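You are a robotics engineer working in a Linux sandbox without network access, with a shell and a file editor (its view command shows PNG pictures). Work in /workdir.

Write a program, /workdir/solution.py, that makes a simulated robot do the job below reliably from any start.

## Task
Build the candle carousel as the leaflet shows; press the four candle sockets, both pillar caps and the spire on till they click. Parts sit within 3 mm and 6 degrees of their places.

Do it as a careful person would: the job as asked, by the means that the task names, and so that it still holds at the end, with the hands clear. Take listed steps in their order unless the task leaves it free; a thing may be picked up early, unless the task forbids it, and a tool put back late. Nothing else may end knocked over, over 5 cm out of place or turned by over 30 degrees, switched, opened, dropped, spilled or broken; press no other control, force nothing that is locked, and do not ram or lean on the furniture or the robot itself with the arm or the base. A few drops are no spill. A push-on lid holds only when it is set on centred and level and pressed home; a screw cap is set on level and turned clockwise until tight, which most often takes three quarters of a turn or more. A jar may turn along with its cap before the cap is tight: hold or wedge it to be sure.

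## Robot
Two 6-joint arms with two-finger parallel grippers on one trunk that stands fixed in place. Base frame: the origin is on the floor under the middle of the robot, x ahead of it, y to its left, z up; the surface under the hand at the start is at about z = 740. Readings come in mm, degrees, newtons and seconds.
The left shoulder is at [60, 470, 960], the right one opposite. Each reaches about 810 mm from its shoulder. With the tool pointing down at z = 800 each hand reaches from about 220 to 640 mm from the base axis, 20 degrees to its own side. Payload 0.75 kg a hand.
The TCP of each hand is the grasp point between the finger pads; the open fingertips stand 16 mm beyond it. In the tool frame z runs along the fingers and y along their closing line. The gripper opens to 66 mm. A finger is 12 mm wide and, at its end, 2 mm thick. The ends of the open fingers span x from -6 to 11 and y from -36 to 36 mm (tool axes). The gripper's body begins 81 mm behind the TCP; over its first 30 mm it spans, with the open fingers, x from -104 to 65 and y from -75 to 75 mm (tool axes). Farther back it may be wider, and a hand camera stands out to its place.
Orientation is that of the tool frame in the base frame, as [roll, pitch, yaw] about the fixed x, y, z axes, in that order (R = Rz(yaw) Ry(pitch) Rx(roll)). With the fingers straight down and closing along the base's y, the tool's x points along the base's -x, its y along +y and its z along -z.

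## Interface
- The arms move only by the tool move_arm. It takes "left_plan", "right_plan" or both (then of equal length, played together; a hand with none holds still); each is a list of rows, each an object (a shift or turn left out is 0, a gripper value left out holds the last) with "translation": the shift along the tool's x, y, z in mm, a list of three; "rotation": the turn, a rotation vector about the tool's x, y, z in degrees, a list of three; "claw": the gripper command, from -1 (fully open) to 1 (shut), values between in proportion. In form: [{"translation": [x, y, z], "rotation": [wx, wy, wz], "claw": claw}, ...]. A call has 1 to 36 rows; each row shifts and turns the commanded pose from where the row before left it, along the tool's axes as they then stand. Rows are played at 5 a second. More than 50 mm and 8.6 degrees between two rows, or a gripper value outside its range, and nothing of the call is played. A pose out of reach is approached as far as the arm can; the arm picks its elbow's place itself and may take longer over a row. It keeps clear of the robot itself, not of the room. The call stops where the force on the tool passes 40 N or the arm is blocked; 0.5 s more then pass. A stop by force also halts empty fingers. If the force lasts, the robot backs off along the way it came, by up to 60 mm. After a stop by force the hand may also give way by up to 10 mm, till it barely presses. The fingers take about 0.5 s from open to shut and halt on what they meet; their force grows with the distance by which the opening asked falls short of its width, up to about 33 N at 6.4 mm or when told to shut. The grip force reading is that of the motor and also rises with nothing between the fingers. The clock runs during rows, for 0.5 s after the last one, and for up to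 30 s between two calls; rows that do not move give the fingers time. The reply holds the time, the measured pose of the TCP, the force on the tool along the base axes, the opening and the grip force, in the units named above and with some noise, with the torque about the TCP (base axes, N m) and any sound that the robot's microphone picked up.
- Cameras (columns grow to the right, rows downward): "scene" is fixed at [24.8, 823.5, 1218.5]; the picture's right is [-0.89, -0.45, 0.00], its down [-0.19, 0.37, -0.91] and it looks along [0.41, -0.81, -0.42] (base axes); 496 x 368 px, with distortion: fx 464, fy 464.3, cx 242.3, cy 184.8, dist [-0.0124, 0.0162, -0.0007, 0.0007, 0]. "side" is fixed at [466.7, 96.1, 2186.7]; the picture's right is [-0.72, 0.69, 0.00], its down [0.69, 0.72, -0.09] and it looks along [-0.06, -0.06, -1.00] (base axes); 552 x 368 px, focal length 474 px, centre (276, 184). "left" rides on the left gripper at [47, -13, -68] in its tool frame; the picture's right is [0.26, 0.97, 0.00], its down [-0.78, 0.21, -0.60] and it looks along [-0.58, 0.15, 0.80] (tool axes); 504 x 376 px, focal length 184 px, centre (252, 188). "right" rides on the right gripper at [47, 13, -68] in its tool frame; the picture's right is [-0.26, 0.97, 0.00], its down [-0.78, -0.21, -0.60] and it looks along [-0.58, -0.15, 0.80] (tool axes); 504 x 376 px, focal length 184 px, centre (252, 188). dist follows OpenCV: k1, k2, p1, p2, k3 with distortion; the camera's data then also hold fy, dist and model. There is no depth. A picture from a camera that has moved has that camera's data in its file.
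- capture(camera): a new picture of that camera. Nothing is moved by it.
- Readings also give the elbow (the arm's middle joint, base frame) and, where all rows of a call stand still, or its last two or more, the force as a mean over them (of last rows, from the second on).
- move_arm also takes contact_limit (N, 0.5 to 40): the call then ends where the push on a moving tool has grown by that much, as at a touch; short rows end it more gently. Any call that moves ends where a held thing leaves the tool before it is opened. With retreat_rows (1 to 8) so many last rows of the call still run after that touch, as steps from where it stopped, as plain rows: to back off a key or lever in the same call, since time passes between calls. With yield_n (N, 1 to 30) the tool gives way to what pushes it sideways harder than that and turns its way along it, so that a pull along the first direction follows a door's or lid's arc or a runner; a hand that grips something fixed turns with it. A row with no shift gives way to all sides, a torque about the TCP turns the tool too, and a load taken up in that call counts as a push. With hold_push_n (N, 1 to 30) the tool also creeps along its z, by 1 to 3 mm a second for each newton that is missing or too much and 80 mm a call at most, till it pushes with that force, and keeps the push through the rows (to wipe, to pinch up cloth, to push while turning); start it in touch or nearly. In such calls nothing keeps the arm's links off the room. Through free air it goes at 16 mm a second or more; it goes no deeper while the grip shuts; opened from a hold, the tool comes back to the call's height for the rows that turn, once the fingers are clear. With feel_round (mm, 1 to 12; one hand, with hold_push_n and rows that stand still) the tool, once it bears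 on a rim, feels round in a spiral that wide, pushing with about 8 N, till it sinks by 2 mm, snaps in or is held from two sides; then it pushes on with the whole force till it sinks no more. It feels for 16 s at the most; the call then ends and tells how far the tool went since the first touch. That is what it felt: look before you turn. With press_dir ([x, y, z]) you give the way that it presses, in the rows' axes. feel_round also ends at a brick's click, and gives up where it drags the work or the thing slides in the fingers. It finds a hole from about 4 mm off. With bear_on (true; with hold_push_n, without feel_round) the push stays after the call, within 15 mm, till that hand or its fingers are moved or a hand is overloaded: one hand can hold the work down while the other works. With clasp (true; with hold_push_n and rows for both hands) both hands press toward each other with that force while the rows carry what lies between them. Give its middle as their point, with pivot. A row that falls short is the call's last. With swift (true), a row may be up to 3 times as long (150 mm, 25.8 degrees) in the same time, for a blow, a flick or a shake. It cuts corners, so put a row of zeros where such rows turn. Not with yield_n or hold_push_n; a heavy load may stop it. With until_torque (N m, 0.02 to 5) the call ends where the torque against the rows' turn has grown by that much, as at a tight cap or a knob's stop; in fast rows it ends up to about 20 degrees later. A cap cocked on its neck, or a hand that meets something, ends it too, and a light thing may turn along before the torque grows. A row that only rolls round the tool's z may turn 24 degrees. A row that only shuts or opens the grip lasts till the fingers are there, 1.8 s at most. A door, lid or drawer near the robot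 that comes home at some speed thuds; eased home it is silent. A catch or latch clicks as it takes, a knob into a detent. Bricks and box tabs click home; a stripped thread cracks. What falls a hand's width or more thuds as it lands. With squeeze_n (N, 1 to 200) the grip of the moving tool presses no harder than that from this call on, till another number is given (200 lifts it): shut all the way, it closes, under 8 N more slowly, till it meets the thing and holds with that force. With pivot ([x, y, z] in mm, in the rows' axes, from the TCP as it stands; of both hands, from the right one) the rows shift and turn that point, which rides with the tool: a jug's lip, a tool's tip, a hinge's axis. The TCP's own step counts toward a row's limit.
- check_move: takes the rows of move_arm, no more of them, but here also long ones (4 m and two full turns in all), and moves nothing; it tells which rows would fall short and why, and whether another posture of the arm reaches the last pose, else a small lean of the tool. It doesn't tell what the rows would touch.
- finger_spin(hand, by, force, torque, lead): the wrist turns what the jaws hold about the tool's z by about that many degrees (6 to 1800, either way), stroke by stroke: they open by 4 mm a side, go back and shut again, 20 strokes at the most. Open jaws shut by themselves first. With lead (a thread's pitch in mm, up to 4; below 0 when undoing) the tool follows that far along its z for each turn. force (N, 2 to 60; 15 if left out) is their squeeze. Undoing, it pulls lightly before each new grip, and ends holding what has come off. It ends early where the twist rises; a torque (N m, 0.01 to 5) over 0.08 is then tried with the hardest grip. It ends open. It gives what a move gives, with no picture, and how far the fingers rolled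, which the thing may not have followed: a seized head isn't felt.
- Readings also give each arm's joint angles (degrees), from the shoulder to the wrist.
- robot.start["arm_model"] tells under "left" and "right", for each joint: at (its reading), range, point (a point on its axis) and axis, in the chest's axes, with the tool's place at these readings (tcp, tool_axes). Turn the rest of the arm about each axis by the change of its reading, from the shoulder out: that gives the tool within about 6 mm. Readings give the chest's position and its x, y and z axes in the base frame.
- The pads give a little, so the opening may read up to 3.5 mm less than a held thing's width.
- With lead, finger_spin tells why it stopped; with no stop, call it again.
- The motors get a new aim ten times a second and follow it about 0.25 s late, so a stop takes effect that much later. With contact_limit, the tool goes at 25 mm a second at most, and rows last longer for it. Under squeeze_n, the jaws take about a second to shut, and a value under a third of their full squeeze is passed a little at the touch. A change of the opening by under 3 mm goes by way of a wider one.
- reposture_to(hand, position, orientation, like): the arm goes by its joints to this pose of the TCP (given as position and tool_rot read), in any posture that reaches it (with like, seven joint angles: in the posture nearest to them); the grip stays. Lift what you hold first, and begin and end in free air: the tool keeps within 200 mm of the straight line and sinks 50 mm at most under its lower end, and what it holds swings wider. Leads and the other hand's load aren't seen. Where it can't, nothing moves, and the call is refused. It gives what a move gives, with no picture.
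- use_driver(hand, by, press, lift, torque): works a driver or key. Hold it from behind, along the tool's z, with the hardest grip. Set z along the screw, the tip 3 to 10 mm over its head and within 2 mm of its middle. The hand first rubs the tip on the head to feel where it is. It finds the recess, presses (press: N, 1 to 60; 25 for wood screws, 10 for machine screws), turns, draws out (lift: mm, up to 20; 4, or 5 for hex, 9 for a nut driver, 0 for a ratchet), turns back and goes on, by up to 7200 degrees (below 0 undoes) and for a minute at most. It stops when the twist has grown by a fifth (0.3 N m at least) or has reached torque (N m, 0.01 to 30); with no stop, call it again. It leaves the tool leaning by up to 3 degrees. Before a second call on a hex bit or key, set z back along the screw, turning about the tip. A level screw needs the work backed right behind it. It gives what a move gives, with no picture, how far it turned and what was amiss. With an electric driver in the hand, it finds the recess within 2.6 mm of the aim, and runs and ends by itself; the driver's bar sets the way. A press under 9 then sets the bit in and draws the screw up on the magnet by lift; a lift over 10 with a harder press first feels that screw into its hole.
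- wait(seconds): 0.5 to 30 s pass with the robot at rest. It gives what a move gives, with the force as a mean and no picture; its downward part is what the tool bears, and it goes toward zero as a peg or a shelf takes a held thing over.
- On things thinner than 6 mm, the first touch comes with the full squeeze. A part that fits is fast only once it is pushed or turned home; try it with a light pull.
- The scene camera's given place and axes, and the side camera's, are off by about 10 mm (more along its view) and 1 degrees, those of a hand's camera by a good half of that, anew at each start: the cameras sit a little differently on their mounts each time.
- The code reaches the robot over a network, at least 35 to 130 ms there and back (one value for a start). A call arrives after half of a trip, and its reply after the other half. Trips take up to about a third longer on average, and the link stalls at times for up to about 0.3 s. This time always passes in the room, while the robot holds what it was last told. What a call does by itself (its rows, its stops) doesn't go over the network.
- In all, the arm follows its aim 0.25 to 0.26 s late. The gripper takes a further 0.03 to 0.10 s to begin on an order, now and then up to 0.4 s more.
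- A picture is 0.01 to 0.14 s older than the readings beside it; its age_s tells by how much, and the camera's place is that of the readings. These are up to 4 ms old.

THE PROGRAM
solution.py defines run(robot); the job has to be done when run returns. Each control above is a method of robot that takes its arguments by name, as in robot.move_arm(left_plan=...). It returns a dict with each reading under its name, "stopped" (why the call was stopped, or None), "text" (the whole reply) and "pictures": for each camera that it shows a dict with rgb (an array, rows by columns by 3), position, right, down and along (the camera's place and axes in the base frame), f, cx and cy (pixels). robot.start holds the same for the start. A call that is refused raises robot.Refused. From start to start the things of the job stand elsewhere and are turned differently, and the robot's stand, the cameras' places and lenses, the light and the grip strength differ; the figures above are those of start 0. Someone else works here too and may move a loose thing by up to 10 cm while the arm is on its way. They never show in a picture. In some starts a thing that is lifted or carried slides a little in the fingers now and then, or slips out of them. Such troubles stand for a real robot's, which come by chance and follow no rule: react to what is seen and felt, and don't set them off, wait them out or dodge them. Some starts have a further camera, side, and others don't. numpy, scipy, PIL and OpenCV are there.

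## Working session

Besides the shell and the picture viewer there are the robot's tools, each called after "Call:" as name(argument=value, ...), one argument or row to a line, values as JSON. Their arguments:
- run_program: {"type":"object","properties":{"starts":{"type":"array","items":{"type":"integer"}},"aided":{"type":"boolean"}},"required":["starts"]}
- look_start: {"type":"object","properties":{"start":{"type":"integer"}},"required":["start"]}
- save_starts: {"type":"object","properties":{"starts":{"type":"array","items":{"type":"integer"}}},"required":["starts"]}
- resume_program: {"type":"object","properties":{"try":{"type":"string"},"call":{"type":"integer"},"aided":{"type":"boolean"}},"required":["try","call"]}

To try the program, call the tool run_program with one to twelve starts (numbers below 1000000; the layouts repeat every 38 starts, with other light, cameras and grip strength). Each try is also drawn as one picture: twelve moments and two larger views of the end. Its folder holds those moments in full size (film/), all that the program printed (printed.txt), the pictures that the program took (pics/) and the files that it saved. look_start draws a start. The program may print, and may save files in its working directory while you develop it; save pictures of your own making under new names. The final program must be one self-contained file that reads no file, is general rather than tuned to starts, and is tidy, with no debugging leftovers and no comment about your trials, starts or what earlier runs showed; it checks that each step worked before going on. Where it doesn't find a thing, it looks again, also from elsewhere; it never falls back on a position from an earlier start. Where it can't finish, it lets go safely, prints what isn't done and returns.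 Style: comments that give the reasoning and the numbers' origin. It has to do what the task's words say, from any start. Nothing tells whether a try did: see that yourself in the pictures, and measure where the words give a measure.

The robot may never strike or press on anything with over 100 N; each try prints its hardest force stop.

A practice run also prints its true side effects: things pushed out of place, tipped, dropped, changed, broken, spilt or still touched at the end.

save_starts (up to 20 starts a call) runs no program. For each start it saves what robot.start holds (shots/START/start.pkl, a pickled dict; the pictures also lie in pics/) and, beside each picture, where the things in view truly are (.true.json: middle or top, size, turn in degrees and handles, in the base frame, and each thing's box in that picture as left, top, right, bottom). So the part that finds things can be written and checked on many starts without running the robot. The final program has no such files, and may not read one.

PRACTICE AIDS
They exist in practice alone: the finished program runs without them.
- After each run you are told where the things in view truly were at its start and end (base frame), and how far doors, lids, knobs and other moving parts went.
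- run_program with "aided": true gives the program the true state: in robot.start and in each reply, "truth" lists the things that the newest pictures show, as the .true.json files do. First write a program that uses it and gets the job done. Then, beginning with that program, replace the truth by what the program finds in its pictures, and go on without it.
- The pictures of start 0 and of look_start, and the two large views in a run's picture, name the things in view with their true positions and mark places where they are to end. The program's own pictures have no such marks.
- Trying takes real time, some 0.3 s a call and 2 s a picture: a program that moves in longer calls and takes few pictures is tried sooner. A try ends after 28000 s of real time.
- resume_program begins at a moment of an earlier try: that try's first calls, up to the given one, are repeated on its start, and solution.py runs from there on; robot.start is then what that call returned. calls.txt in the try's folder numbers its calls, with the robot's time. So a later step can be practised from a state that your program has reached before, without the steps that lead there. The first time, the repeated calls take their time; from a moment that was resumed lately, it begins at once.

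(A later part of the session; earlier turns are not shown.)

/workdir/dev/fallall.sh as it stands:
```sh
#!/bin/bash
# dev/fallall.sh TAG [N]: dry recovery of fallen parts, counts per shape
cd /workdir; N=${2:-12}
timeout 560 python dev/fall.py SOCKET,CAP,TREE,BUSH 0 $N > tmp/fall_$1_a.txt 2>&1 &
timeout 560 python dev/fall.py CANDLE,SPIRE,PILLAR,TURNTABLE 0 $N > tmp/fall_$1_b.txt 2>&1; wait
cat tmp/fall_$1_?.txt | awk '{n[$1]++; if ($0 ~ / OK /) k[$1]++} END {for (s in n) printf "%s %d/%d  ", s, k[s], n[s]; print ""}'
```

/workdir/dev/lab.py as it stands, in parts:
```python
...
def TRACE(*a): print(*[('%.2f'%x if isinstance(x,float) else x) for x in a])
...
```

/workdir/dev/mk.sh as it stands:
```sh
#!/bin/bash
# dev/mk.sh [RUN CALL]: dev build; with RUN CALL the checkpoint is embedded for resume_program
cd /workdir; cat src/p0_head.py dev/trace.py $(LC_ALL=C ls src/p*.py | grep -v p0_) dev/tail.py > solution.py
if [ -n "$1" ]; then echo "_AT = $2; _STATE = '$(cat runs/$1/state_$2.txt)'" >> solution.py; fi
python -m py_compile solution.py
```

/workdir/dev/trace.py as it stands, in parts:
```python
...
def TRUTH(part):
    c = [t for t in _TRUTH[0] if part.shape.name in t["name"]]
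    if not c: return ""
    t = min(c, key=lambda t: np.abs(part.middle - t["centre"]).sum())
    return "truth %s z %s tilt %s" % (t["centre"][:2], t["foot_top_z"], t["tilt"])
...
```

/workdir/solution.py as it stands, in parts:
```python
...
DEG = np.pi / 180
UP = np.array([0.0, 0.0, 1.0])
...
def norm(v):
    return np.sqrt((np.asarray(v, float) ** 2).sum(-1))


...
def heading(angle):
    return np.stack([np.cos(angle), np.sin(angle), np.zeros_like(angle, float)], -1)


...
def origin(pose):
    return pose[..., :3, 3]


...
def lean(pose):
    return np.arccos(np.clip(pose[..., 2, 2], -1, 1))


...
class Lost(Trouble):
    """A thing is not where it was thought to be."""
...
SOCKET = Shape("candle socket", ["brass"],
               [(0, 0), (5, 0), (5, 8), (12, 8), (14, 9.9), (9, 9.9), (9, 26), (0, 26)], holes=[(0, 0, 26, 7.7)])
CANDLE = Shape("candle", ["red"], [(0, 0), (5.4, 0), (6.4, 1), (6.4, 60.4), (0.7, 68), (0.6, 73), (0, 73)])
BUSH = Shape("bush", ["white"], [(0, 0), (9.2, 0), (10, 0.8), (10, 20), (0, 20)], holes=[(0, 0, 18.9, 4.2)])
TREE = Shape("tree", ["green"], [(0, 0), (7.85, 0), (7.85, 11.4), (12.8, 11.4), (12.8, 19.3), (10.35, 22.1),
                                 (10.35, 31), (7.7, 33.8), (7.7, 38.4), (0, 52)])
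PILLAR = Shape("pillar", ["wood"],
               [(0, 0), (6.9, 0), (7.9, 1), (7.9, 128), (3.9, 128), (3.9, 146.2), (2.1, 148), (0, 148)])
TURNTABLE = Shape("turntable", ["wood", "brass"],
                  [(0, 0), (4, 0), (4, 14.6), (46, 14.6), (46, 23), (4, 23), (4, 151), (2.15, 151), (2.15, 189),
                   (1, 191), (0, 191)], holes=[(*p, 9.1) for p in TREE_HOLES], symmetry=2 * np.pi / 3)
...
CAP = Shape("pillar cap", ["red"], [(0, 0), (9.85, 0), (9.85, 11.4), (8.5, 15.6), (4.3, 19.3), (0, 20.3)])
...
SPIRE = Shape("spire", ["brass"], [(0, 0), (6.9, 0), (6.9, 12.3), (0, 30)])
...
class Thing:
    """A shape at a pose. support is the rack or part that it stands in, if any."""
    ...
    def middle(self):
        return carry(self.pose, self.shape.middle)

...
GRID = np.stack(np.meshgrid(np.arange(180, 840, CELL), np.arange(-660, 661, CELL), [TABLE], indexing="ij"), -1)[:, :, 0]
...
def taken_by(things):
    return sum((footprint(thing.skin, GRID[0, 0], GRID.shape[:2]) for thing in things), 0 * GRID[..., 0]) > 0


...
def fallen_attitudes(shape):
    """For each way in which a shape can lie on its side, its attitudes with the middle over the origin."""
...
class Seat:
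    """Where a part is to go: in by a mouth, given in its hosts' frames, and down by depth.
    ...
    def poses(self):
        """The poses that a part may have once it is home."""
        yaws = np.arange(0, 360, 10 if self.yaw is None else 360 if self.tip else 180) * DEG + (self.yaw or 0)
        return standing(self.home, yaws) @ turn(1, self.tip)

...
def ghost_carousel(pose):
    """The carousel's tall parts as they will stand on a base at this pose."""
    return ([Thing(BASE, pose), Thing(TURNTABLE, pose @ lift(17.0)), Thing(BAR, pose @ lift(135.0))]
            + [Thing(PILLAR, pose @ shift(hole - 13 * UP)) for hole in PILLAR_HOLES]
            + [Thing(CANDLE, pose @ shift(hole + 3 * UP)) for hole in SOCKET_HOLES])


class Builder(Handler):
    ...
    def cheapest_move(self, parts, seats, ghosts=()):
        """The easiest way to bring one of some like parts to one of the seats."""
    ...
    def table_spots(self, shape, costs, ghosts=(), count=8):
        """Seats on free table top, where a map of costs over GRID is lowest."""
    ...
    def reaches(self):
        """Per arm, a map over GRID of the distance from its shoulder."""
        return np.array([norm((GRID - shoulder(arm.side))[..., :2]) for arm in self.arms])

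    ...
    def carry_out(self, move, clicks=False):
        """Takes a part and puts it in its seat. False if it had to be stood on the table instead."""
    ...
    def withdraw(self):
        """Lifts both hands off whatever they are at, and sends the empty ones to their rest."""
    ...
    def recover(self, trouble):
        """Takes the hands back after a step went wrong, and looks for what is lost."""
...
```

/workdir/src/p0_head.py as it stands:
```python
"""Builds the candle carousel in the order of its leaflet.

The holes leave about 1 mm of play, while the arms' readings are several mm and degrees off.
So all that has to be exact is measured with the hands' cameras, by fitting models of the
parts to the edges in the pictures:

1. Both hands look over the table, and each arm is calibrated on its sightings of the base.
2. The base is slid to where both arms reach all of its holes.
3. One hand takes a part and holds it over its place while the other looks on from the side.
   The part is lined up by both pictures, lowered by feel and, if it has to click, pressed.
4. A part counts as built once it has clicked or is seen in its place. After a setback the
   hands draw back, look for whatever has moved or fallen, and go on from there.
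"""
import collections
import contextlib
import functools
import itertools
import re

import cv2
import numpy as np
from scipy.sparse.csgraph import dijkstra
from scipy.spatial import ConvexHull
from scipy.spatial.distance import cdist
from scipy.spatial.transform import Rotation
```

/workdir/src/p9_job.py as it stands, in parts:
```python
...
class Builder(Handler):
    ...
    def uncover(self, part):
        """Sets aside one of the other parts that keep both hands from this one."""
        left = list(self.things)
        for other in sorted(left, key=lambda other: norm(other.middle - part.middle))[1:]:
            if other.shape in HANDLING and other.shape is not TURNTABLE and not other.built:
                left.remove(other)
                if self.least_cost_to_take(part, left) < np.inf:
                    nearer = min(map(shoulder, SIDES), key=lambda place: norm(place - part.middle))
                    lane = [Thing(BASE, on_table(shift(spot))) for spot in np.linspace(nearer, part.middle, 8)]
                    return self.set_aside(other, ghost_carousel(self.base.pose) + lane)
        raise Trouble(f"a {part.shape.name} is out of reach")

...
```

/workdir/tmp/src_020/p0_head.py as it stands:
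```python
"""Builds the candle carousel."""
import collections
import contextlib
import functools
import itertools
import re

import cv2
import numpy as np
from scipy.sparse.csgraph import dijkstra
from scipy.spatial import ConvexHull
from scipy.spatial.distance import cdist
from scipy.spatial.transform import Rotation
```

```bash
cd /workdir && time dev/fallall.sh new | cut -c1-300; grep -hv " OK " tmp/fall_new_?.txt | cut -c1-130 | sed 's/ is out of reach/ OOR/' | tail -40; grep -n "^SPIRE\|^CAP " -A2 src/p3_shapes.py | cut -c1-200
```

```text
SPIRE 10/12  CANDLE 10/12  TURNTABLE 12/12  TREE 3/4  PILLAR 9/12  CAP 7/12  SOCKET 11/12  
SOCKET 6 at(412,240) lean107 dir110 socL27~ socL6~ socL6~ socL6~ socL6~ socL6~ socL6~ socL6~ socL6~ socL6~ socL6~ socL6~ socL6~ so
CAP 4 at(272,21) lean167 dir170 a pillar cap OOR | 2s
CAP 5 at(320,-137) lean167 dir130 capR56~ capR55~ capR55~ capR55~ capR55~ capR55~ capR55~ capR55~ capR55~ capR55~ capR55~ capR55~ 
CAP 6 at(443,-356) lean167 dir-170 a pillar cap OOR | 1s
CAP 7 at(560,242) lean167 dir-50 a pillar cap OOR | 2s
CAP 11 at(270,105) lean167 dir-30 a pillar cap OOR | 2s
TREE 0 at(167,38) lean90 dir-70 a tree OOR | 7s
CANDLE 1 at(489,187) lean90 dir30 no hand can bring a candle to its place | 14s
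CANDLE 4 at(307,99) lean90 dir20 a candle OOR | 5s
SPIRE 4 at(634,-73) lean111 dir-30 a spire OOR | 1s
SPIRE 8 at(636,-241) lean90 dir140 a spire OOR | 3s
PILLAR 1 at(541,-53) lean90 dir30 a pillar OOR | 3s
PILLAR 7 at(565,-32) lean90 dir-160 a pillar OOR | 10s
PILLAR 10 at(655,-75) lean90 dir-20 a pillar OOR | 2s
144:CAP = Shape("pillar cap", ["red"], [(0, 0), (9.85, 0), (9.85, 11.4), (8.5, 15.6), (4.3, 19.3), (0, 20.3)])
145-FAN = Shape("fan", ["wood", "dark"], [(0, 0), (11.9, 0), (11.9, 32), (0, 32)], fan_blades(),
146-            holes=[(0, 0, 32, 2.3)], symmetry=np.pi / 4)
147:SPIRE = Shape("spire", ["brass"], [(0, 0), (6.9, 0), (6.9, 12.3), (0, 30)])
148-CANDLE_RACK = Shape("candle rack", ["wood"], plates=[board(219, 100, 18, 2.5)], symmetry=2 * np.pi)
149-PILLAR_RACK = Shape("pillar rack", ["wood"], plates=[board(230, 99, 18, 2.5)], symmetry=2 * np.pi)
real	9m20.018s
user	17m30.996s
sys	0m0.646s
```

```bash
cd /workdir; dev/mk.sh && cat tmp/extra.py >> solution.py
```

```text
(no output)
```

Call:
resume_program(
  try="023_start247",
  call=135,
  aided=true,
)

```text
start 247: the program ran to its end; ended at 652 s after 218 calls; force stops 0; side effects: none; picture: runs/028_start247/film.png
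truly, at the start (base frame, mm): carousel base middle [412.0, -28.0, 749.0], turned -175.0 degrees; red candle middle [342.0, 299.0, 780.0], turned -85.0 degrees; red candle middle [347.0, 243.0, 780.0], turned -85.0 degrees; red candle middle [352.0, 187.0, 780.0], turned -85.0 degrees; red candle middle [358.0, 132.0, 780.0], turned -85.0 degrees; spindle bush middle [436.0, -496.0, 750.0], turned -38.0 degrees; turntable middle [563.0, -335.0, 844.0], turned -87.0 degrees; wooden tree middle [558.0, -103.0, 766.0], turned -152.0 degrees; wooden tree middle [365.0, -244.0, 766.0], turned -71.0 degrees; wooden tree middle [350.0, -184.0, 766.0], turned 100.0 degrees; pillar middle [555.0, -190.0, 818.0], turned -87.0 degrees; pillar middle [558.0, -245.0, 818.0], turned -87.0 degrees; cross bar middle [395.0, -310.0, 745.0], turned -10.0 degrees; carousel fan middle [517.0, 233.0, 756.0], turned -33.0 degrees; candle socket middle [286.0, 294.0, 763.0], turned -85.0 degrees; candle socket middle [292.0, 238.0, 763.0], turned -85.0 degrees
truly, at the end (base frame, mm): carousel base middle [360.0, -19.0, 749.0], turned -174.0 degrees; red candle middle [343.0, 297.0, 780.0], turned -84.0 degrees; red candle middle [349.0, 242.0, 780.0], turned -84.0 degrees; red candle middle [354.0, 186.0, 780.0], turned -84.0 degrees; red candle middle [359.0, 130.0, 780.0], turned -84.0 degrees; spindle bush middle [436.0, -496.0, 750.0], turned -38.0 degrees; turntable middle [563.0, -335.0, 844.0], turned -87.0 degrees; wooden tree middle [558.0, -103.0, 766.0], turned -152.0 degrees; wooden tree middle [365.0, -244.0, 766.0], turned -71.0 degrees; wooden tree middle [350.0, -184.0, 766.0], turned 100.0 degrees; pillar middle [555.0, -190.0, 818.0], turned -87.0 degrees;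 pillar middle [558.0, -245.0, 818.0], turned -87.0 degrees; cross bar middle [395.0, -310.0, 745.0], turned -10.0 degrees; carousel fan middle [517.0, 233.0, 756.0], turned -33.0 degrees; candle socket middle [298.0, 32.0, 763.0], turned -107.0 degrees; candle socket middle [411.0, 43.0, 763.0], turned -35.0 degrees
Setback: the candle socket is not where it was.
The carousel is built.
```

```bash
cd /workdir && cp final_v1.py solution.py; grep -v "inch\|viewpoint\|travel\|candidate\|carrier\|  measure\|TEXT\|FLAT\|press\|  #" runs/028_start247/trace.txt | cut -c1-150 | head -36
```

```text
STATE 0 t 261.20 real 0.03 cpu 0.49
MOVE candle socket right cost 2.87 tilt 22 [301.3 123.7 749.0] [421.7 -71.8 758.0] final
TROUBLE the candle socket is not where it was
FOUND candle socket [292.0 73.3 742.9] 47.73 0.85
STATE 17 t 294.20 real 27.50 cpu 9.40
MOVE candle socket left cost 10.86 tilt 38 [290.5 73.4 741.9] [420.3 -72.1 757.8] final
  shut 16.60 moved [1.7 0.6 0.1]
   gauge 1.24 [90.9 95.8] off [-0.9 5.3 8.8] lean 3.22 [0.4 -0.0 0.9 0.5 -2.5 0.3]
   gauge 1.23 [89.9 97.2] off [1.8 -0.1 17.0] lean 0.77 [0.1 -0.1 -0.1 -0.3 -0.2 1.2]
  stir [0.2 -0.9 -1.5]
  stirred [0.5 -1.2 -3.0]
  lowered 3.29 of 8 [1.1 -2.1 -3.3] False 13.98
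  HEARD snap 56
  lowered -1.65 of 0 [1.6 -4.1 1.6] True 9.59
PLACED candle socket [-0.0 -0.1 0.1] 0.51 True truth [291.0, 238.0] z [750.0, 776.0] tilt 0
STATE 69 t 399.40 real 105.56 cpu 21.77
MOVE candle socket left cost 3.21 tilt 12 [294.2 180.3 748.9] [308.1 -83.0 758.2] final
  shut 16.90 moved [0.1 0.3 0.1]
   gauge 1.12 [89.6 95.2] off [-1.2 1.8 12.2] lean 0.53 [-0.2 -0.0 -0.2 0.0 -0.1 -0.1]
  stir [0.5 -1.1 -2.3]
  stirred [0.5 -1.5 -4.3]
  lowered 4.16 of 8 [1.5 -2.9 -4.2] False 9.43
  HEARD snap 107
  lowered -1.02 of 0 [1.7 -2.4 1.0] True 15.10
PLACED candle socket [0.4 0.6 -1.9] 0.08 True truth [292.0, 237.0] z [750.0, 776.0] tilt 0
STATE 120 t 489.90 real 171.09 cpu 24.01
MOVE candle socket left cost 2.70 tilt 12 [290.2 234.1 748.1] [411.5 40.0 757.3] final
  shut 16.80 moved [0.5 -0.4 0.8]
   gauge 1.12 [90.9 95.9] off [-0.0 1.0 12.3] lean 0.46 [0.6 -0.0 2.3 -0.1 0.2 -0.5]
  stir [0.8 -1.0 -2.4]
  stirred [1.2 -1.2 -3.8]
  HEARD snap 153
  lowered 7.34 of 8 [2.2 -2.4 -7.3] True 10.41
  lowered -1.18 of 0 [1.2 -0.7 1.2] True 9.06
PLACED candle socket [0.5 -0.2 -1.6] 0.56 True truth [412.0, 44.0] z [762.0, 788.0] tilt 1
STATE 166 t 562.60 real 224.14 cpu 25.74
```

```bash
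cd /workdir && cat > dev/lay.py <<'EOF'

_prepare = Builder.prepare; _LAID = []
def _laying(self):
    _prepare(self)
    if _LAID: return
    _LAID.append(1); self.prepared = True
    rng = np.random.default_rng(int(abs(self.things[-1].middle[:2]).sum() * 10))
    for shape in rng.permutation(np.array([TREE, CAP, SPIRE, BUSH, SOCKET, CANDLE, PILLAR, TURNTABLE], object))[:3]:
        part = [t for t in self.things if t.shape is shape][0]; was = part.pose
        ways = [w[0] for w in fallen_attitudes(shape) if 80 * DEG < lean(w[0]) < 115 * DEG]; way = ways[rng.integers(len(ways))]
        ghosts = ghost_carousel(self.base.pose)
        spots = self.table_spots(shape, norm(GRID - part.middle) / 60 + ((self.reaches().min(0) - 450) / 110) ** 2, ghosts, 4)
        seats = [Seat([], s.mouth + origin(way)[2] * UP - shape.middle[2] * heading(y), 0, y, lean(way)) for s in spots for y in rng.uniform(0, 6.28, 5)]
        seats = [s for s in seats if not (cv2.dilate(taken_by([Thing(shape, s.poses()[0])]).astype(np.uint8), np.ones((7, 7))) & (taken_by([t for t in self.things if t is not part]) | (self.depth < 20))).any()]
        move = self.cheapest_move([part], seats)
        TRACE("LAY", shape.name, move.cost, lean(way) / DEG, move.seat and move.seat.mouth, move.seat and move.seat.yaw / DEG)
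        if move.arm:
            self.carry_out(move); TRACE("LAID", origin(part.pose), lean(part.pose) / DEG)
            self.withdraw(); part.pose = was
            self.recover(Lost(part)); TRACE("REFOUND", origin(part.pose), lean(part.pose) / DEG, TRUTH(part), part.middle)
Builder.prepare = _laying
EOF
dev/mk.sh && cat dev/lay.py >> solution.py
```

```text
(no output)
```

Call:
run_program(
  starts=[250,251,252,254,256,258,259,261],
  aided=true,
)

```text
start 250: the program ran to its end; ended at 2054 s after 1139 calls; force stops 4, the hardest at 45 N; side effects: none; picture: runs/029_start250/film.png
truly, at the start (base frame, mm): carousel base middle [524.0, 36.0, 749.0], turned -99.0 degrees; red candle middle [371.0, 380.0, 780.0], turned -97.0 degrees; red candle middle [364.0, 325.0, 780.0], turned -97.0 degrees; red candle middle [357.0, 269.0, 780.0], turned -97.0 degrees; red candle middle [350.0, 214.0, 780.0], turned -97.0 degrees; spindle bush middle [381.0, -207.0, 750.0], turned -90.0 degrees; turntable middle [572.0, -274.0, 844.0], turned -93.0 degrees; wooden tree middle [426.0, -206.0, 766.0], turned -16.0 degrees; wooden tree middle [307.0, 18.0, 766.0], turned -88.0 degrees; wooden tree middle [374.0, -278.0, 766.0], turned 77.0 degrees; pillar middle [580.0, -129.0, 818.0], turned -93.0 degrees; pillar middle [577.0, -184.0, 818.0], turned -93.0 degrees; cross bar middle [266.0, -252.0, 745.0], turned -91.0 degrees; carousel fan middle [538.0, 303.0, 756.0], turned 94.0 degrees; candle socket middle [315.0, 387.0, 763.0], turned -97.0 degrees; candle socket middle [308.0, 332.0, 763.0], turned -97.0 degrees
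truly, at the end (base frame, mm): carousel base middle [438.0, 2.0, 749.0], turned -98.0 degrees; red candle middle [389.0, 66.0, 798.0], turned -100.0 degrees; red candle middle [374.0, -47.0, 798.0], turned -40.0 degrees; red candle middle [503.0, 51.0, 798.0], turned -91.0 degrees; red candle middle [487.0, -62.0, 798.0], turned -70.0 degrees; turntable middle [438.0, 2.0, 852.0], turned -54.0 degrees; wooden tree middle [413.0, -16.0, 800.0], turned -113.0 degrees; wooden tree middle [435.0, 33.0, 800.0], turned -55.0 degrees; wooden tree middle [466.0, -11.0, 800.0], turned 57.0 degrees; pillar middle [447.0, 74.0, 819.0], turned -52.0 degrees; pillar middle [429.0, -69.0, 819.0], turned -72.0 degrees; cross bar middle [438.0, 2.0, 880.0], turned 82.0 degrees; carousel fan middle [438.0, 2.0, 924.0], turned 86.0 degrees; candle socket middle [389.0, 66.0, 763.0], turned -127.0 degrees; candle socket middle [374.0, -47.0, 763.0], turned 138.0 degrees; candle socket middle [502.0, 51.0, 763.0], turned -37.0 degrees
Setback: the pillar is not where it was.
Setback: the spire is not where it was.
Setback: the bush is not where it was.
Setback: the right arm did not get there: stopped in row 4 (right hand): the force on the tool passed its limit at 44 N (the readings are from after the stop); the commanded pose is now the measured one.
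Setback: the fingers do not get round the spire.
Setback: the right arm did not get there: stopped in row 4 (right hand): the force on the tool passed its limit at 45 N (the readings are from after the stop); the commanded pose is now the measured one.
Setback: the right arm did not get there: stopped in row 3 (right hand): the force on the tool passed its limit at 44 N (the readings are from after the stop); the commanded pose is now the measured one.
Not finished (the right arm did not get there: stopped in row 2 (right hand): the force on the tool passed its limit at 40 N (the readings are from after the stop); the commanded pose is now the measured one). Still to be fitted: 1 x spire

start 251: the program ran to its end; ended at 906 s after 478 calls; force stops 0; side effects: none; picture: runs/029_start251/film.png
truly, at the start (base frame, mm): carousel base middle [508.0, 33.0, 749.0], turned -97.0 degrees; red candle middle [347.0, 349.0, 780.0], turned -87.0 degrees; red candle middle [350.0, 293.0, 780.0], turned -87.0 degrees; red candle middle [353.0, 237.0, 780.0], turned -87.0 degrees; red candle middle [355.0, 181.0, 780.0], turned -87.0 degrees; spindle bush middle [406.0, -408.0, 750.0], turned -15.0 degrees; turntable middle [564.0, -290.0, 844.0], turned -84.0 degrees; wooden tree middle [338.0, -355.0, 766.0], turned -160.0 degrees; wooden tree middle [634.0, -398.0, 766.0], turned 45.0 degrees; wooden tree middle [351.0, -236.0, 766.0], turned -52.0 degrees; pillar middle [548.0, -145.0, 818.0], turned -84.0 degrees; pillar middle [554.0, -200.0, 818.0], turned -84.0 degrees; cross bar middle [326.0, 47.0, 745.0], turned -121.0 degrees; carousel fan middle [571.0, 374.0, 756.0], turned -151.0 degrees; candle socket middle [291.0, 346.0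, 763.0], turned -87.0 degrees; candle socket middle [294.0, 290.0, 763.0], turned -87.0 degrees
truly, at the end (base frame, mm): carousel base middle [379.0, -3.0, 749.0], turned -100.0 degrees; red candle middle [350.0, 348.0, 780.0], turned -88.0 degrees; red candle middle [352.0, 292.0, 780.0], turned -88.0 degrees; red candle middle [354.0, 236.0, 780.0], turned -88.0 degrees; red candle middle [357.0, 180.0, 780.0], turned -88.0 degrees; spindle bush middle [482.0, -408.0, 750.0], turned -167.0 degrees; turntable middle [564.0, -289.0, 844.0], turned -84.0 degrees; wooden tree middle [338.0, -355.0, 766.0], turned -160.0 degrees; wooden tree middle [634.0, -398.0, 766.0], turned 45.0 degrees; wooden tree middle [458.0, -300.0, 752.0], turned -157.0 degrees; pillar middle [400.0, -244.0, 748.0], turned 85.0 degrees; pillar middle [554.0, -200.0, 818.0], turned -84.0 degrees; cross bar middle [531.0, -484.0, 745.0], turned 180.0 degrees; carousel fan middle [571.0, 374.0, 756.0], turned -151.0 degrees; candle socket middle [333.0, 62.0, 763.0], turned -120.0 degrees; candle socket middle [445.0, 43.0, 763.0], turned -32.0 degrees
Setback: the tree is not where it was.
Setback: the bush is not where it was.
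Setback: the pillar is not where it was.
Setback: the bush is not where it was.
Setback: the bush is not where it was.
Setback: a bush is out of reach.
Setback: a bush is out of reach.
Not finished (a bush is out of reach). Still to be fitted: 1 x bush, 1 x turntable, 3 x tree, 2 x pillar, 4 x candle, 1 x cross bar, 2 x pillar cap, 1 x fan, 1 x spire

start 252: the program ran to its end; ended at 475 s after 212 calls; force stops 0; side effects: none; picture: runs/029_start252/film.png
truly, at the start (base frame, mm): carousel base middle [518.0, 32.0, 749.0], turned 80.0 degrees; red candle middle [350.0, 351.0, 780.0], turned -91.0 degrees; red candle middle [349.0, 295.0, 780.0], turned -91.0 degrees; red candle middle [347.0, 239.0, 780.0], turned -91.0 degrees; red candle middle [346.0, 183.0, 780.0], turned -91.0 degrees; spindle bush middle [339.0, -203.0, 750.0], turned -133.0 degrees; turntable middle [558.0, -345.0, 844.0], turned -90.0 degrees; wooden tree middle [483.0, -122.0, 766.0], turned -30.0 degrees; wooden tree middle [422.0, -261.0, 766.0], turned -19.0 degrees; wooden tree middle [656.0, -178.0, 766.0], turned -108.0 degrees; pillar middle [558.0, -200.0, 818.0], turned -90.0 degrees; pillar middle [558.0, -255.0, 818.0], turned -90.0 degrees; cross bar middle [326.0, -18.0, 745.0], turned -79.0 degrees; carousel fan middle [562.0, 295.0, 756.0], turned 95.0 degrees; candle socket middle [294.0, 352.0, 763.0], turned -91.0 degrees; candle socket middle [293.0, 296.0, 763.0], turned -91.0 degrees
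truly, at the end (base frame, mm): carousel base middle [388.0, 4.0, 749.0], turned 84.0 degrees; red candle middle [350.0, 351.0, 780.0], turned -91.0 degrees; red candle middle [349.0, 295.0, 780.0], turned -91.0 degrees; red candle middle [347.0, 239.0, 780.0], turned -91.0 degrees; red candle middle [346.0, 183.0, 780.0], turned -91.0 degrees; spindle bush middle [339.0, -203.0, 750.0], turned -133.0 degrees; turntable middle [533.0, -554.0, 766.0], turned -172.0 degrees; wooden tree middle [483.0, -122.0, 766.0], turned -30.0 degrees; wooden tree middle [422.0, -261.0, 766.0], turned -19.0 degrees; wooden tree middle [656.0, -178.0, 766.0], turned -108.0 degrees; pillar middle [558.0, -200.0, 818.0], turned -90.0 degrees; pillar middle [558.0, -255.0, 818.0], turned -90.0 degrees; cross bar middle [542.0, 457.0, 745.0], turned 0.0 degrees; carousel fan middle [562.0, 295.0, 756.0], turned 95.0 degrees; candle socket middle [294.0, 352.0, 763.0], turned -91.0 degrees; candle socket middle [293.0, 296.0, 763.0], turned -91.0 degrees
Setback: the turntable is not where it was.
Not finished (not to be found: turntable). Still to be fitted: 4 x candle socket, 1 x bush, 1 x turntable, 3 x tree, 2 x pillar, 4 x candle, 1 x cross bar, 2 x pillar cap, 1 x fan, 1 x spire

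start 254: the program ran to its end; ended at 2006 s after 1126 calls; force stops 0; side effects: none; picture: runs/029_start254/film.png
truly, at the start (base frame, mm): carousel base middle [546.0, -67.0, 749.0], turned -90.0 degrees; red candle middle [403.0, 247.0, 780.0], turned -92.0 degrees; red candle middle [401.0, 191.0, 780.0], turned -92.0 degrees; red candle middle [399.0, 135.0, 780.0], turned -92.0 degrees; red candle middle [396.0, 79.0, 780.0], turned -92.0 degrees; spindle bush middle [480.0, -476.0, 750.0], turned -119.0 degrees; turntable middle [556.0, -379.0, 844.0], turned -87.0 degrees; wooden tree middle [327.0, -67.0, 766.0], turned -85.0 degrees; wooden tree middle [413.0, -414.0, 766.0], turned -153.0 degrees; wooden tree middle [271.0, -397.0, 766.0], turned 76.0 degrees; pillar middle [550.0, -234.0, 818.0], turned -87.0 degrees; pillar middle [552.0, -289.0, 818.0], turned -87.0 degrees; cross bar middle [373.0, -279.0, 745.0], turned -151.0 degrees; carousel fan middle [558.0, 170.0, 756.0], turned 19.0 degrees; candle socket middle [347.0, 250.0, 763.0], turned -92.0 degrees; candle socket middle [345.0, 194.0, 763.0], turned -92.0 degrees
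truly, at the end (base frame, mm): carousel base middle [358.0, -68.0, 749.0], turned -92.0 degrees; red candle middle [303.0, -9.0, 798.0], turned -70.0 degrees; red candle middle [416.0, -12.0, 797.0], turned -110.0 degrees; red candle middle [414.0, -126.0, 798.0], turned -66.0 degrees; red candle middle [299.0, -123.0, 797.0], turned -40.0 degrees; spindle bush middle [358.0, -68.0, 758.0], turned -44.0 degrees; turntable middle [358.0, -67.0, 852.0], turned 73.0 degrees; wooden tree middle [351.0, -37.0, 800.0], turned -164.0 degrees; wooden tree middle [388.0, -76.0, 800.0], turned -39.0 degrees; wooden tree middle [335.0, -88.0, 800.0], turned 45.0 degrees; pillar middle [356.0, -139.0, 819.0], turned -58.0 degrees; pillar middle [360.0, 4.0, 819.0], turned -58.0 degrees; cross bar middle [358.0, -67.0, 880.0], turned -92.0 degrees; carousel fan middle [558.0, 170.0, 756.0], turned 19.0 degrees; candle socket middle [302.0, -9.0, 763.0], turned -97.0 degrees; candle socket middle [416.0, -12.0, 763.0], turned -93.0 degrees
Setback: the tree is not where it was.
Setback: the pillar cap is not where it was.
Setback: the candle socket is not where it was.
Setback: the pillar cap is not where it was.
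Setback: the pillar cap is not where it was.
Setback: the pillar cap is not where it was.
Setback: the fingers missed the pillar cap.
Setback: the pillar cap has shifted in the fingers.
Not finished (the pillar cap is not where it was). Still to be fitted: 1 x pillar cap, 1 x fan, 1 x spire

start 256: the program ran to its end; ended at 1966 s after 1089 calls; force stops 0; side effects: none; picture: runs/029_start256/film.png
truly, at the start (base frame, mm): carousel base middle [474.0, 1.0, 749.0], turned -92.0 degrees; red candle middle [365.0, 314.0, 780.0], turned -91.0 degrees; red candle middle [363.0, 258.0, 780.0], turned -91.0 degrees; red candle middle [362.0, 202.0, 780.0], turned -91.0 degrees; red candle middle [361.0, 146.0, 780.0], turned -91.0 degrees; spindle bush middle [456.0, -140.0, 750.0], turned 119.0 degrees; turntable middle [565.0, -374.0, 844.0], turned -93.0 degrees; wooden tree middle [279.0, 68.0, 766.0], turned 87.0 degrees; wooden tree middle [616.0, 43.0, 766.0], turned -58.0 degrees; wooden tree middle [407.0, -218.0, 766.0], turned -17.0 degrees; pillar middle [572.0, -229.0, 818.0], turned -93.0 degrees; pillar middle [569.0, -284.0, 818.0], turned -93.0 degrees; cross bar middle [430.0, -436.0, 745.0], turned 53.0 degrees; carousel fan middle [505.0, 305.0, 756.0], turned -108.0 degrees; candle socket middle [309.0, 316.0, 763.0], turned -91.0 degrees; candle socket middle [307.0, 260.0, 763.0], turned -91.0 degrees
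truly, at the end (base frame, mm): carousel base middle [415.0, 4.0, 749.0], turned -91.0 degrees; red candle middle [358.0, 62.0, 798.0], turned -81.0 degrees; red candle middle [472.0, 61.0, 798.0], turned -53.0 degrees; red candle middle [357.0, -52.0, 798.0], turned -29.0 degrees; red candle middle [471.0, -53.0, 798.0], turned -29.0 degrees; spindle bush middle [415.0, 4.0, 758.0], turned 149.0 degrees; turntable middle [415.0, 4.0, 852.0], turned -160.0 degrees; wooden tree middle [404.0, 33.0, 800.0], turned 128.0 degrees; wooden tree middle [395.0, -20.0, 800.0], turned 9.0 degrees; wooden tree middle [445.0, -1.0, 800.0], turned 91.0 degrees; pillar middle [415.0, 76.0, 819.0], turned -69.0 degrees; pillar middle [414.0, -68.0, 819.0], turned -58.0 degrees; cross bar middle [415.0, 4.0, 880.0], turned 89.0 degrees; carousel fan middle [415.0, 3.0, 924.0], turned -109.0 degrees; candle socket middle [358.0, 62.0, 763.0], turned -114.0 degrees; candle socket middle [472.0, 61.0, 763.0], turned -35.0 degrees
Setback: the tree is not where it was.
Setback: the turntable is not where it was.
Setback: the turntable is not where it was.
Setback: the turntable is not where it was.
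The carousel is built.

start 258: the program ran to its end; ended at 1809 s after 1022 calls; force stops 0; side effects: none; picture: runs/029_start258/film.png
truly, at the start (base frame, mm): carousel base middle [529.0, 161.0, 749.0], turned -178.0 degrees; red candle middle [379.0, 392.0, 780.0], turned -98.0 degrees; red candle middle [371.0, 337.0, 780.0], turned -98.0 degrees; red candle middle [364.0, 281.0, 780.0], turned -98.0 degrees; red candle middle [356.0, 226.0, 780.0], turned -98.0 degrees; spindle bush middle [450.0, -259.0, 750.0], turned -158.0 degrees; turntable middle [573.0, -184.0, 844.0], turned -87.0 degrees; wooden tree middle [435.0, -88.0, 766.0], turned 124.0 degrees; wooden tree middle [555.0, -349.0, 766.0], turned 95.0 degrees; wooden tree middle [466.0, -193.0, 766.0], turned -180.0 degrees; pillar middle [566.0, -39.0, 818.0], turned -87.0 degrees; pillar middle [568.0, -94.0, 818.0], turned -87.0 degrees; cross bar middle [297.0, -177.0, 745.0], turned 97.0 degrees; carousel fan middle [591.0, 388.0, 756.0], turned -12.0 degrees; candle socket middle [323.0, 400.0, 763.0], turned -98.0 degrees; candle socket middle [316.0, 344.0, 763.0], turned -98.0 degrees
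truly, at the end (base frame, mm): carousel base middle [356.0, 16.0, 749.0], turned -179.0 degrees; red candle middle [298.0, 72.0, 798.0], turned -160.0 degrees; red candle middle [412.0, 73.0, 798.0], turned -109.0 degrees; red candle middle [299.0, -42.0, 797.0], turned 169.0 degrees; red candle middle [413.0, -41.0, 798.0], turned -141.0 degrees; turntable middle [356.0, 15.0, 852.0], turned -47.0 degrees; wooden tree middle [349.0, 45.0, 800.0], turned 55.0 degrees; wooden tree middle [386.0, 6.0, 800.0], turned 139.0 degrees; wooden tree middle [333.0, -6.0, 800.0], turned 160.0 degrees; pillar middle [283.0, 15.0, 819.0], turned -46.0 degrees; pillar middle [428.0, 17.0, 819.0], turned -23.0 degrees; cross bar middle [356.0, 16.0, 880.0], turned 0.0 degrees; carousel fan middle [356.0, 15.0, 924.0], turned -58.0 degrees; candle socket middle [298.0, 72.0, 763.0], turned -135.0 degrees; candle socket middle [412.0, 73.0, 763.0], turned -123.0 degrees; candle socket middle [299.0, -42.0, 763.0], turned -76.0 degrees
The carousel is built.

start 259: the program ran to its end; ended at 1826 s after 1033 calls; force stops 3, the hardest at 43 N; side effects: jar was pushed out of place; picture: runs/029_start259/film.png
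truly, at the start (base frame, mm): carousel base middle [569.0, 49.0, 749.0], turned 6.0 degrees; red candle middle [415.0, 390.0, 780.0], turned -93.0 degrees; red candle middle [412.0, 334.0, 780.0], turned -93.0 degrees; red candle middle [409.0, 278.0, 780.0], turned -93.0 degrees; red candle middle [406.0, 222.0, 780.0], turned -93.0 degrees; spindle bush middle [462.0, -153.0, 750.0], turned 127.0 degrees; turntable middle [591.0, -259.0, 844.0], turned -92.0 degrees; wooden tree middle [609.0, 217.0, 766.0], turned 140.0 degrees; wooden tree middle [332.0, 84.0, 766.0], turned -69.0 degrees; wooden tree middle [713.0, -283.0, 766.0], turned 26.0 degrees; pillar middle [597.0, -114.0, 818.0], turned -92.0 degrees; pillar middle [594.0, -169.0, 818.0], turned -92.0 degrees; cross bar middle [412.0, -317.0, 745.0], turned 141.0 degrees; carousel fan middle [590.0, 386.0, 756.0], turned 59.0 degrees; candle socket middle [359.0, 393.0, 763.0], turned -93.0 degrees; candle socket middle [356.0, 337.0, 763.0], turned -93.0 degrees
truly, at the end (base frame, mm): carousel base middle [409.0, 5.0, 749.0], turned 7.0 degrees; red candle middle [472.0, -45.0, 798.0], turned -158.0 degrees; red candle middle [346.0, 55.0, 797.0], turned -130.0 degrees; red candle middle [459.0, 68.0, 797.0], turned -120.0 degrees; red candle middle [359.0, -59.0, 798.0], turned 10.0 degrees; spindle bush middle [409.0, 5.0, 758.0], turned 146.0 degrees; turntable middle [410.0, 5.0, 852.0], turned -50.0 degrees; wooden tree middle [404.0, 36.0, 800.0], turned 111.0 degrees; wooden tree middle [386.0, -15.0, 800.0], turned 50.0 degrees; wooden tree middle [439.0, -6.0, 800.0], turned 95.0 degrees; pillar middle [481.0, 13.0, 819.0], turned 7.0 degrees; pillar middle [338.0, -4.0, 819.0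], turned -51.0 degrees; cross bar middle [409.0, 5.0, 880.0], turned -173.0 degrees; carousel fan middle [530.0, 306.0, 756.0], turned 59.0 degrees; candle socket middle [346.0, 55.0, 763.0], turned -137.0 degrees; candle socket middle [459.0, 68.0, 763.0], turned 178.0 degrees
Setback: the candle is not where it was.
Setback: the right arm did not get there: stopped in row 35 (right hand): the force on the tool passed its limit at 42 N (the readings are from after the stop); the commanded pose is now the measured one.
Setback: the right arm did not get there: stopped in row 6 (right hand): the force on the tool passed its limit at 43 N (the readings are from after the stop); the commanded pose is now the measured one.
Setback: the right arm did not get there: stopped in row 6 (right hand): the force on the tool passed its limit at 40 N (the readings are from after the stop); the commanded pose is now the measured one.
Setback: the pillar cap is not where it was.
Setback: the pillar is not where it was.
Setback: a pillar cap is out of reach.
Setback: a pillar cap is out of reach.
Setback: a pillar cap is out of reach.
Setback: a pillar cap is out of reach.
Not finished (a pillar cap is out of reach). Still to be fitted: 2 x pillar cap, 1 x fan, 1 x spire

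start 261: the program ran to its end; ended at 1954 s after 1096 calls; force stops 0; side effects: none; picture: runs/029_start261/film.png
truly, at the start (base frame, mm): carousel base middle [487.0, -18.0, 749.0], turned -89.0 degrees; red candle middle [411.0, 299.0, 780.0], turned -96.0 degrees; red candle middle [405.0, 243.0, 780.0], turned -96.0 degrees; red candle middle [399.0, 188.0, 780.0], turned -96.0 degrees; red candle middle [393.0, 132.0, 780.0], turned -96.0 degrees; spindle bush middle [411.0, -159.0, 750.0], turned 115.0 degrees; turntable middle [611.0, -338.0, 844.0], turned -88.0 degrees; wooden tree middle [346.0, 34.0, 766.0], turned 163.0 degrees; wooden tree middle [676.0, -122.0, 766.0], turned -14.0 degrees; wooden tree middle [342.0, -182.0, 766.0], turned -174.0 degrees; pillar middle [607.0, -193.0, 818.0], turned -88.0 degrees; pillar middle [608.0, -248.0, 818.0], turned -88.0 degrees; cross bar middle [443.0, -322.0, 745.0], turned 67.0 degrees; carousel fan middle [560.0, 206.0, 756.0], turned 70.0 degrees; candle socket middle [355.0, 305.0, 763.0], turned -96.0 degrees; candle socket middle [349.0, 249.0, 763.0], turned -96.0 degrees
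truly, at the end (base frame, mm): carousel base middle [410.0, -23.0, 749.0], turned -89.0 degrees; red candle middle [353.0, 33.0, 797.0], turned -82.0 degrees; red candle middle [466.0, 35.0, 798.0], turned -100.0 degrees; red candle middle [354.0, -81.0, 797.0], turned -50.0 degrees; red candle middle [468.0, -79.0, 797.0], turned -21.0 degrees; turntable middle [410.0, -24.0, 852.0], turned -165.0 degrees; wooden tree middle [440.0, -32.0, 800.0], turned -41.0 degrees; wooden tree middle [388.0, -46.0, 800.0], turned 47.0 degrees; wooden tree middle [402.0, 7.0, 800.0], turned -76.0 degrees; pillar middle [409.0, 49.0, 819.0], turned -39.0 degrees; pillar middle [411.0, -95.0, 819.0], turned -59.0 degrees; cross bar middle [410.0, -23.0, 880.0], turned 91.0 degrees; carousel fan middle [411.0, -24.0, 924.0], turned 70.0 degrees; candle socket middle [352.0, 33.0, 763.0], turned -134.0 degrees; candle socket middle [466.0, 35.0, 763.0], turned -68.0 degrees; candle socket middle [354.0, -81.0, 763.0], turned -67.0 degrees
Setback: the tree is not where it was.
Setback: the cross bar is not where it was.
The carousel is built.
```

```bash
cd /workdir && ls && ls runs | tail -20 && wc -l src/*
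```

```text
__pycache__
dev
final_v1.py
pics
runs
shots
solution.py
src
start0
tmp
023_start247
023_start248
023_start249
024_start230
024_start232
024_start233
024_start244
024_start247
025_start247
026_start247
027_start247
028_start247
029_start250
029_start251
029_start252
029_start254
029_start256
029_start258
029_start259
029_start261
    26 src/p0_head.py
   169 src/p1_geometry.py
   220 src/p2_arm.py
   206 src/p3_shapes.py
   281 src/p4_vision.py
   113 src/p4b_finding.py
    77 src/p5_calibration.py
   141 src/p6_planning.py
   209 src/p7_bench.py
   473 src/p8_handling.py
   470 src/p9_job.py
  2385 total
```

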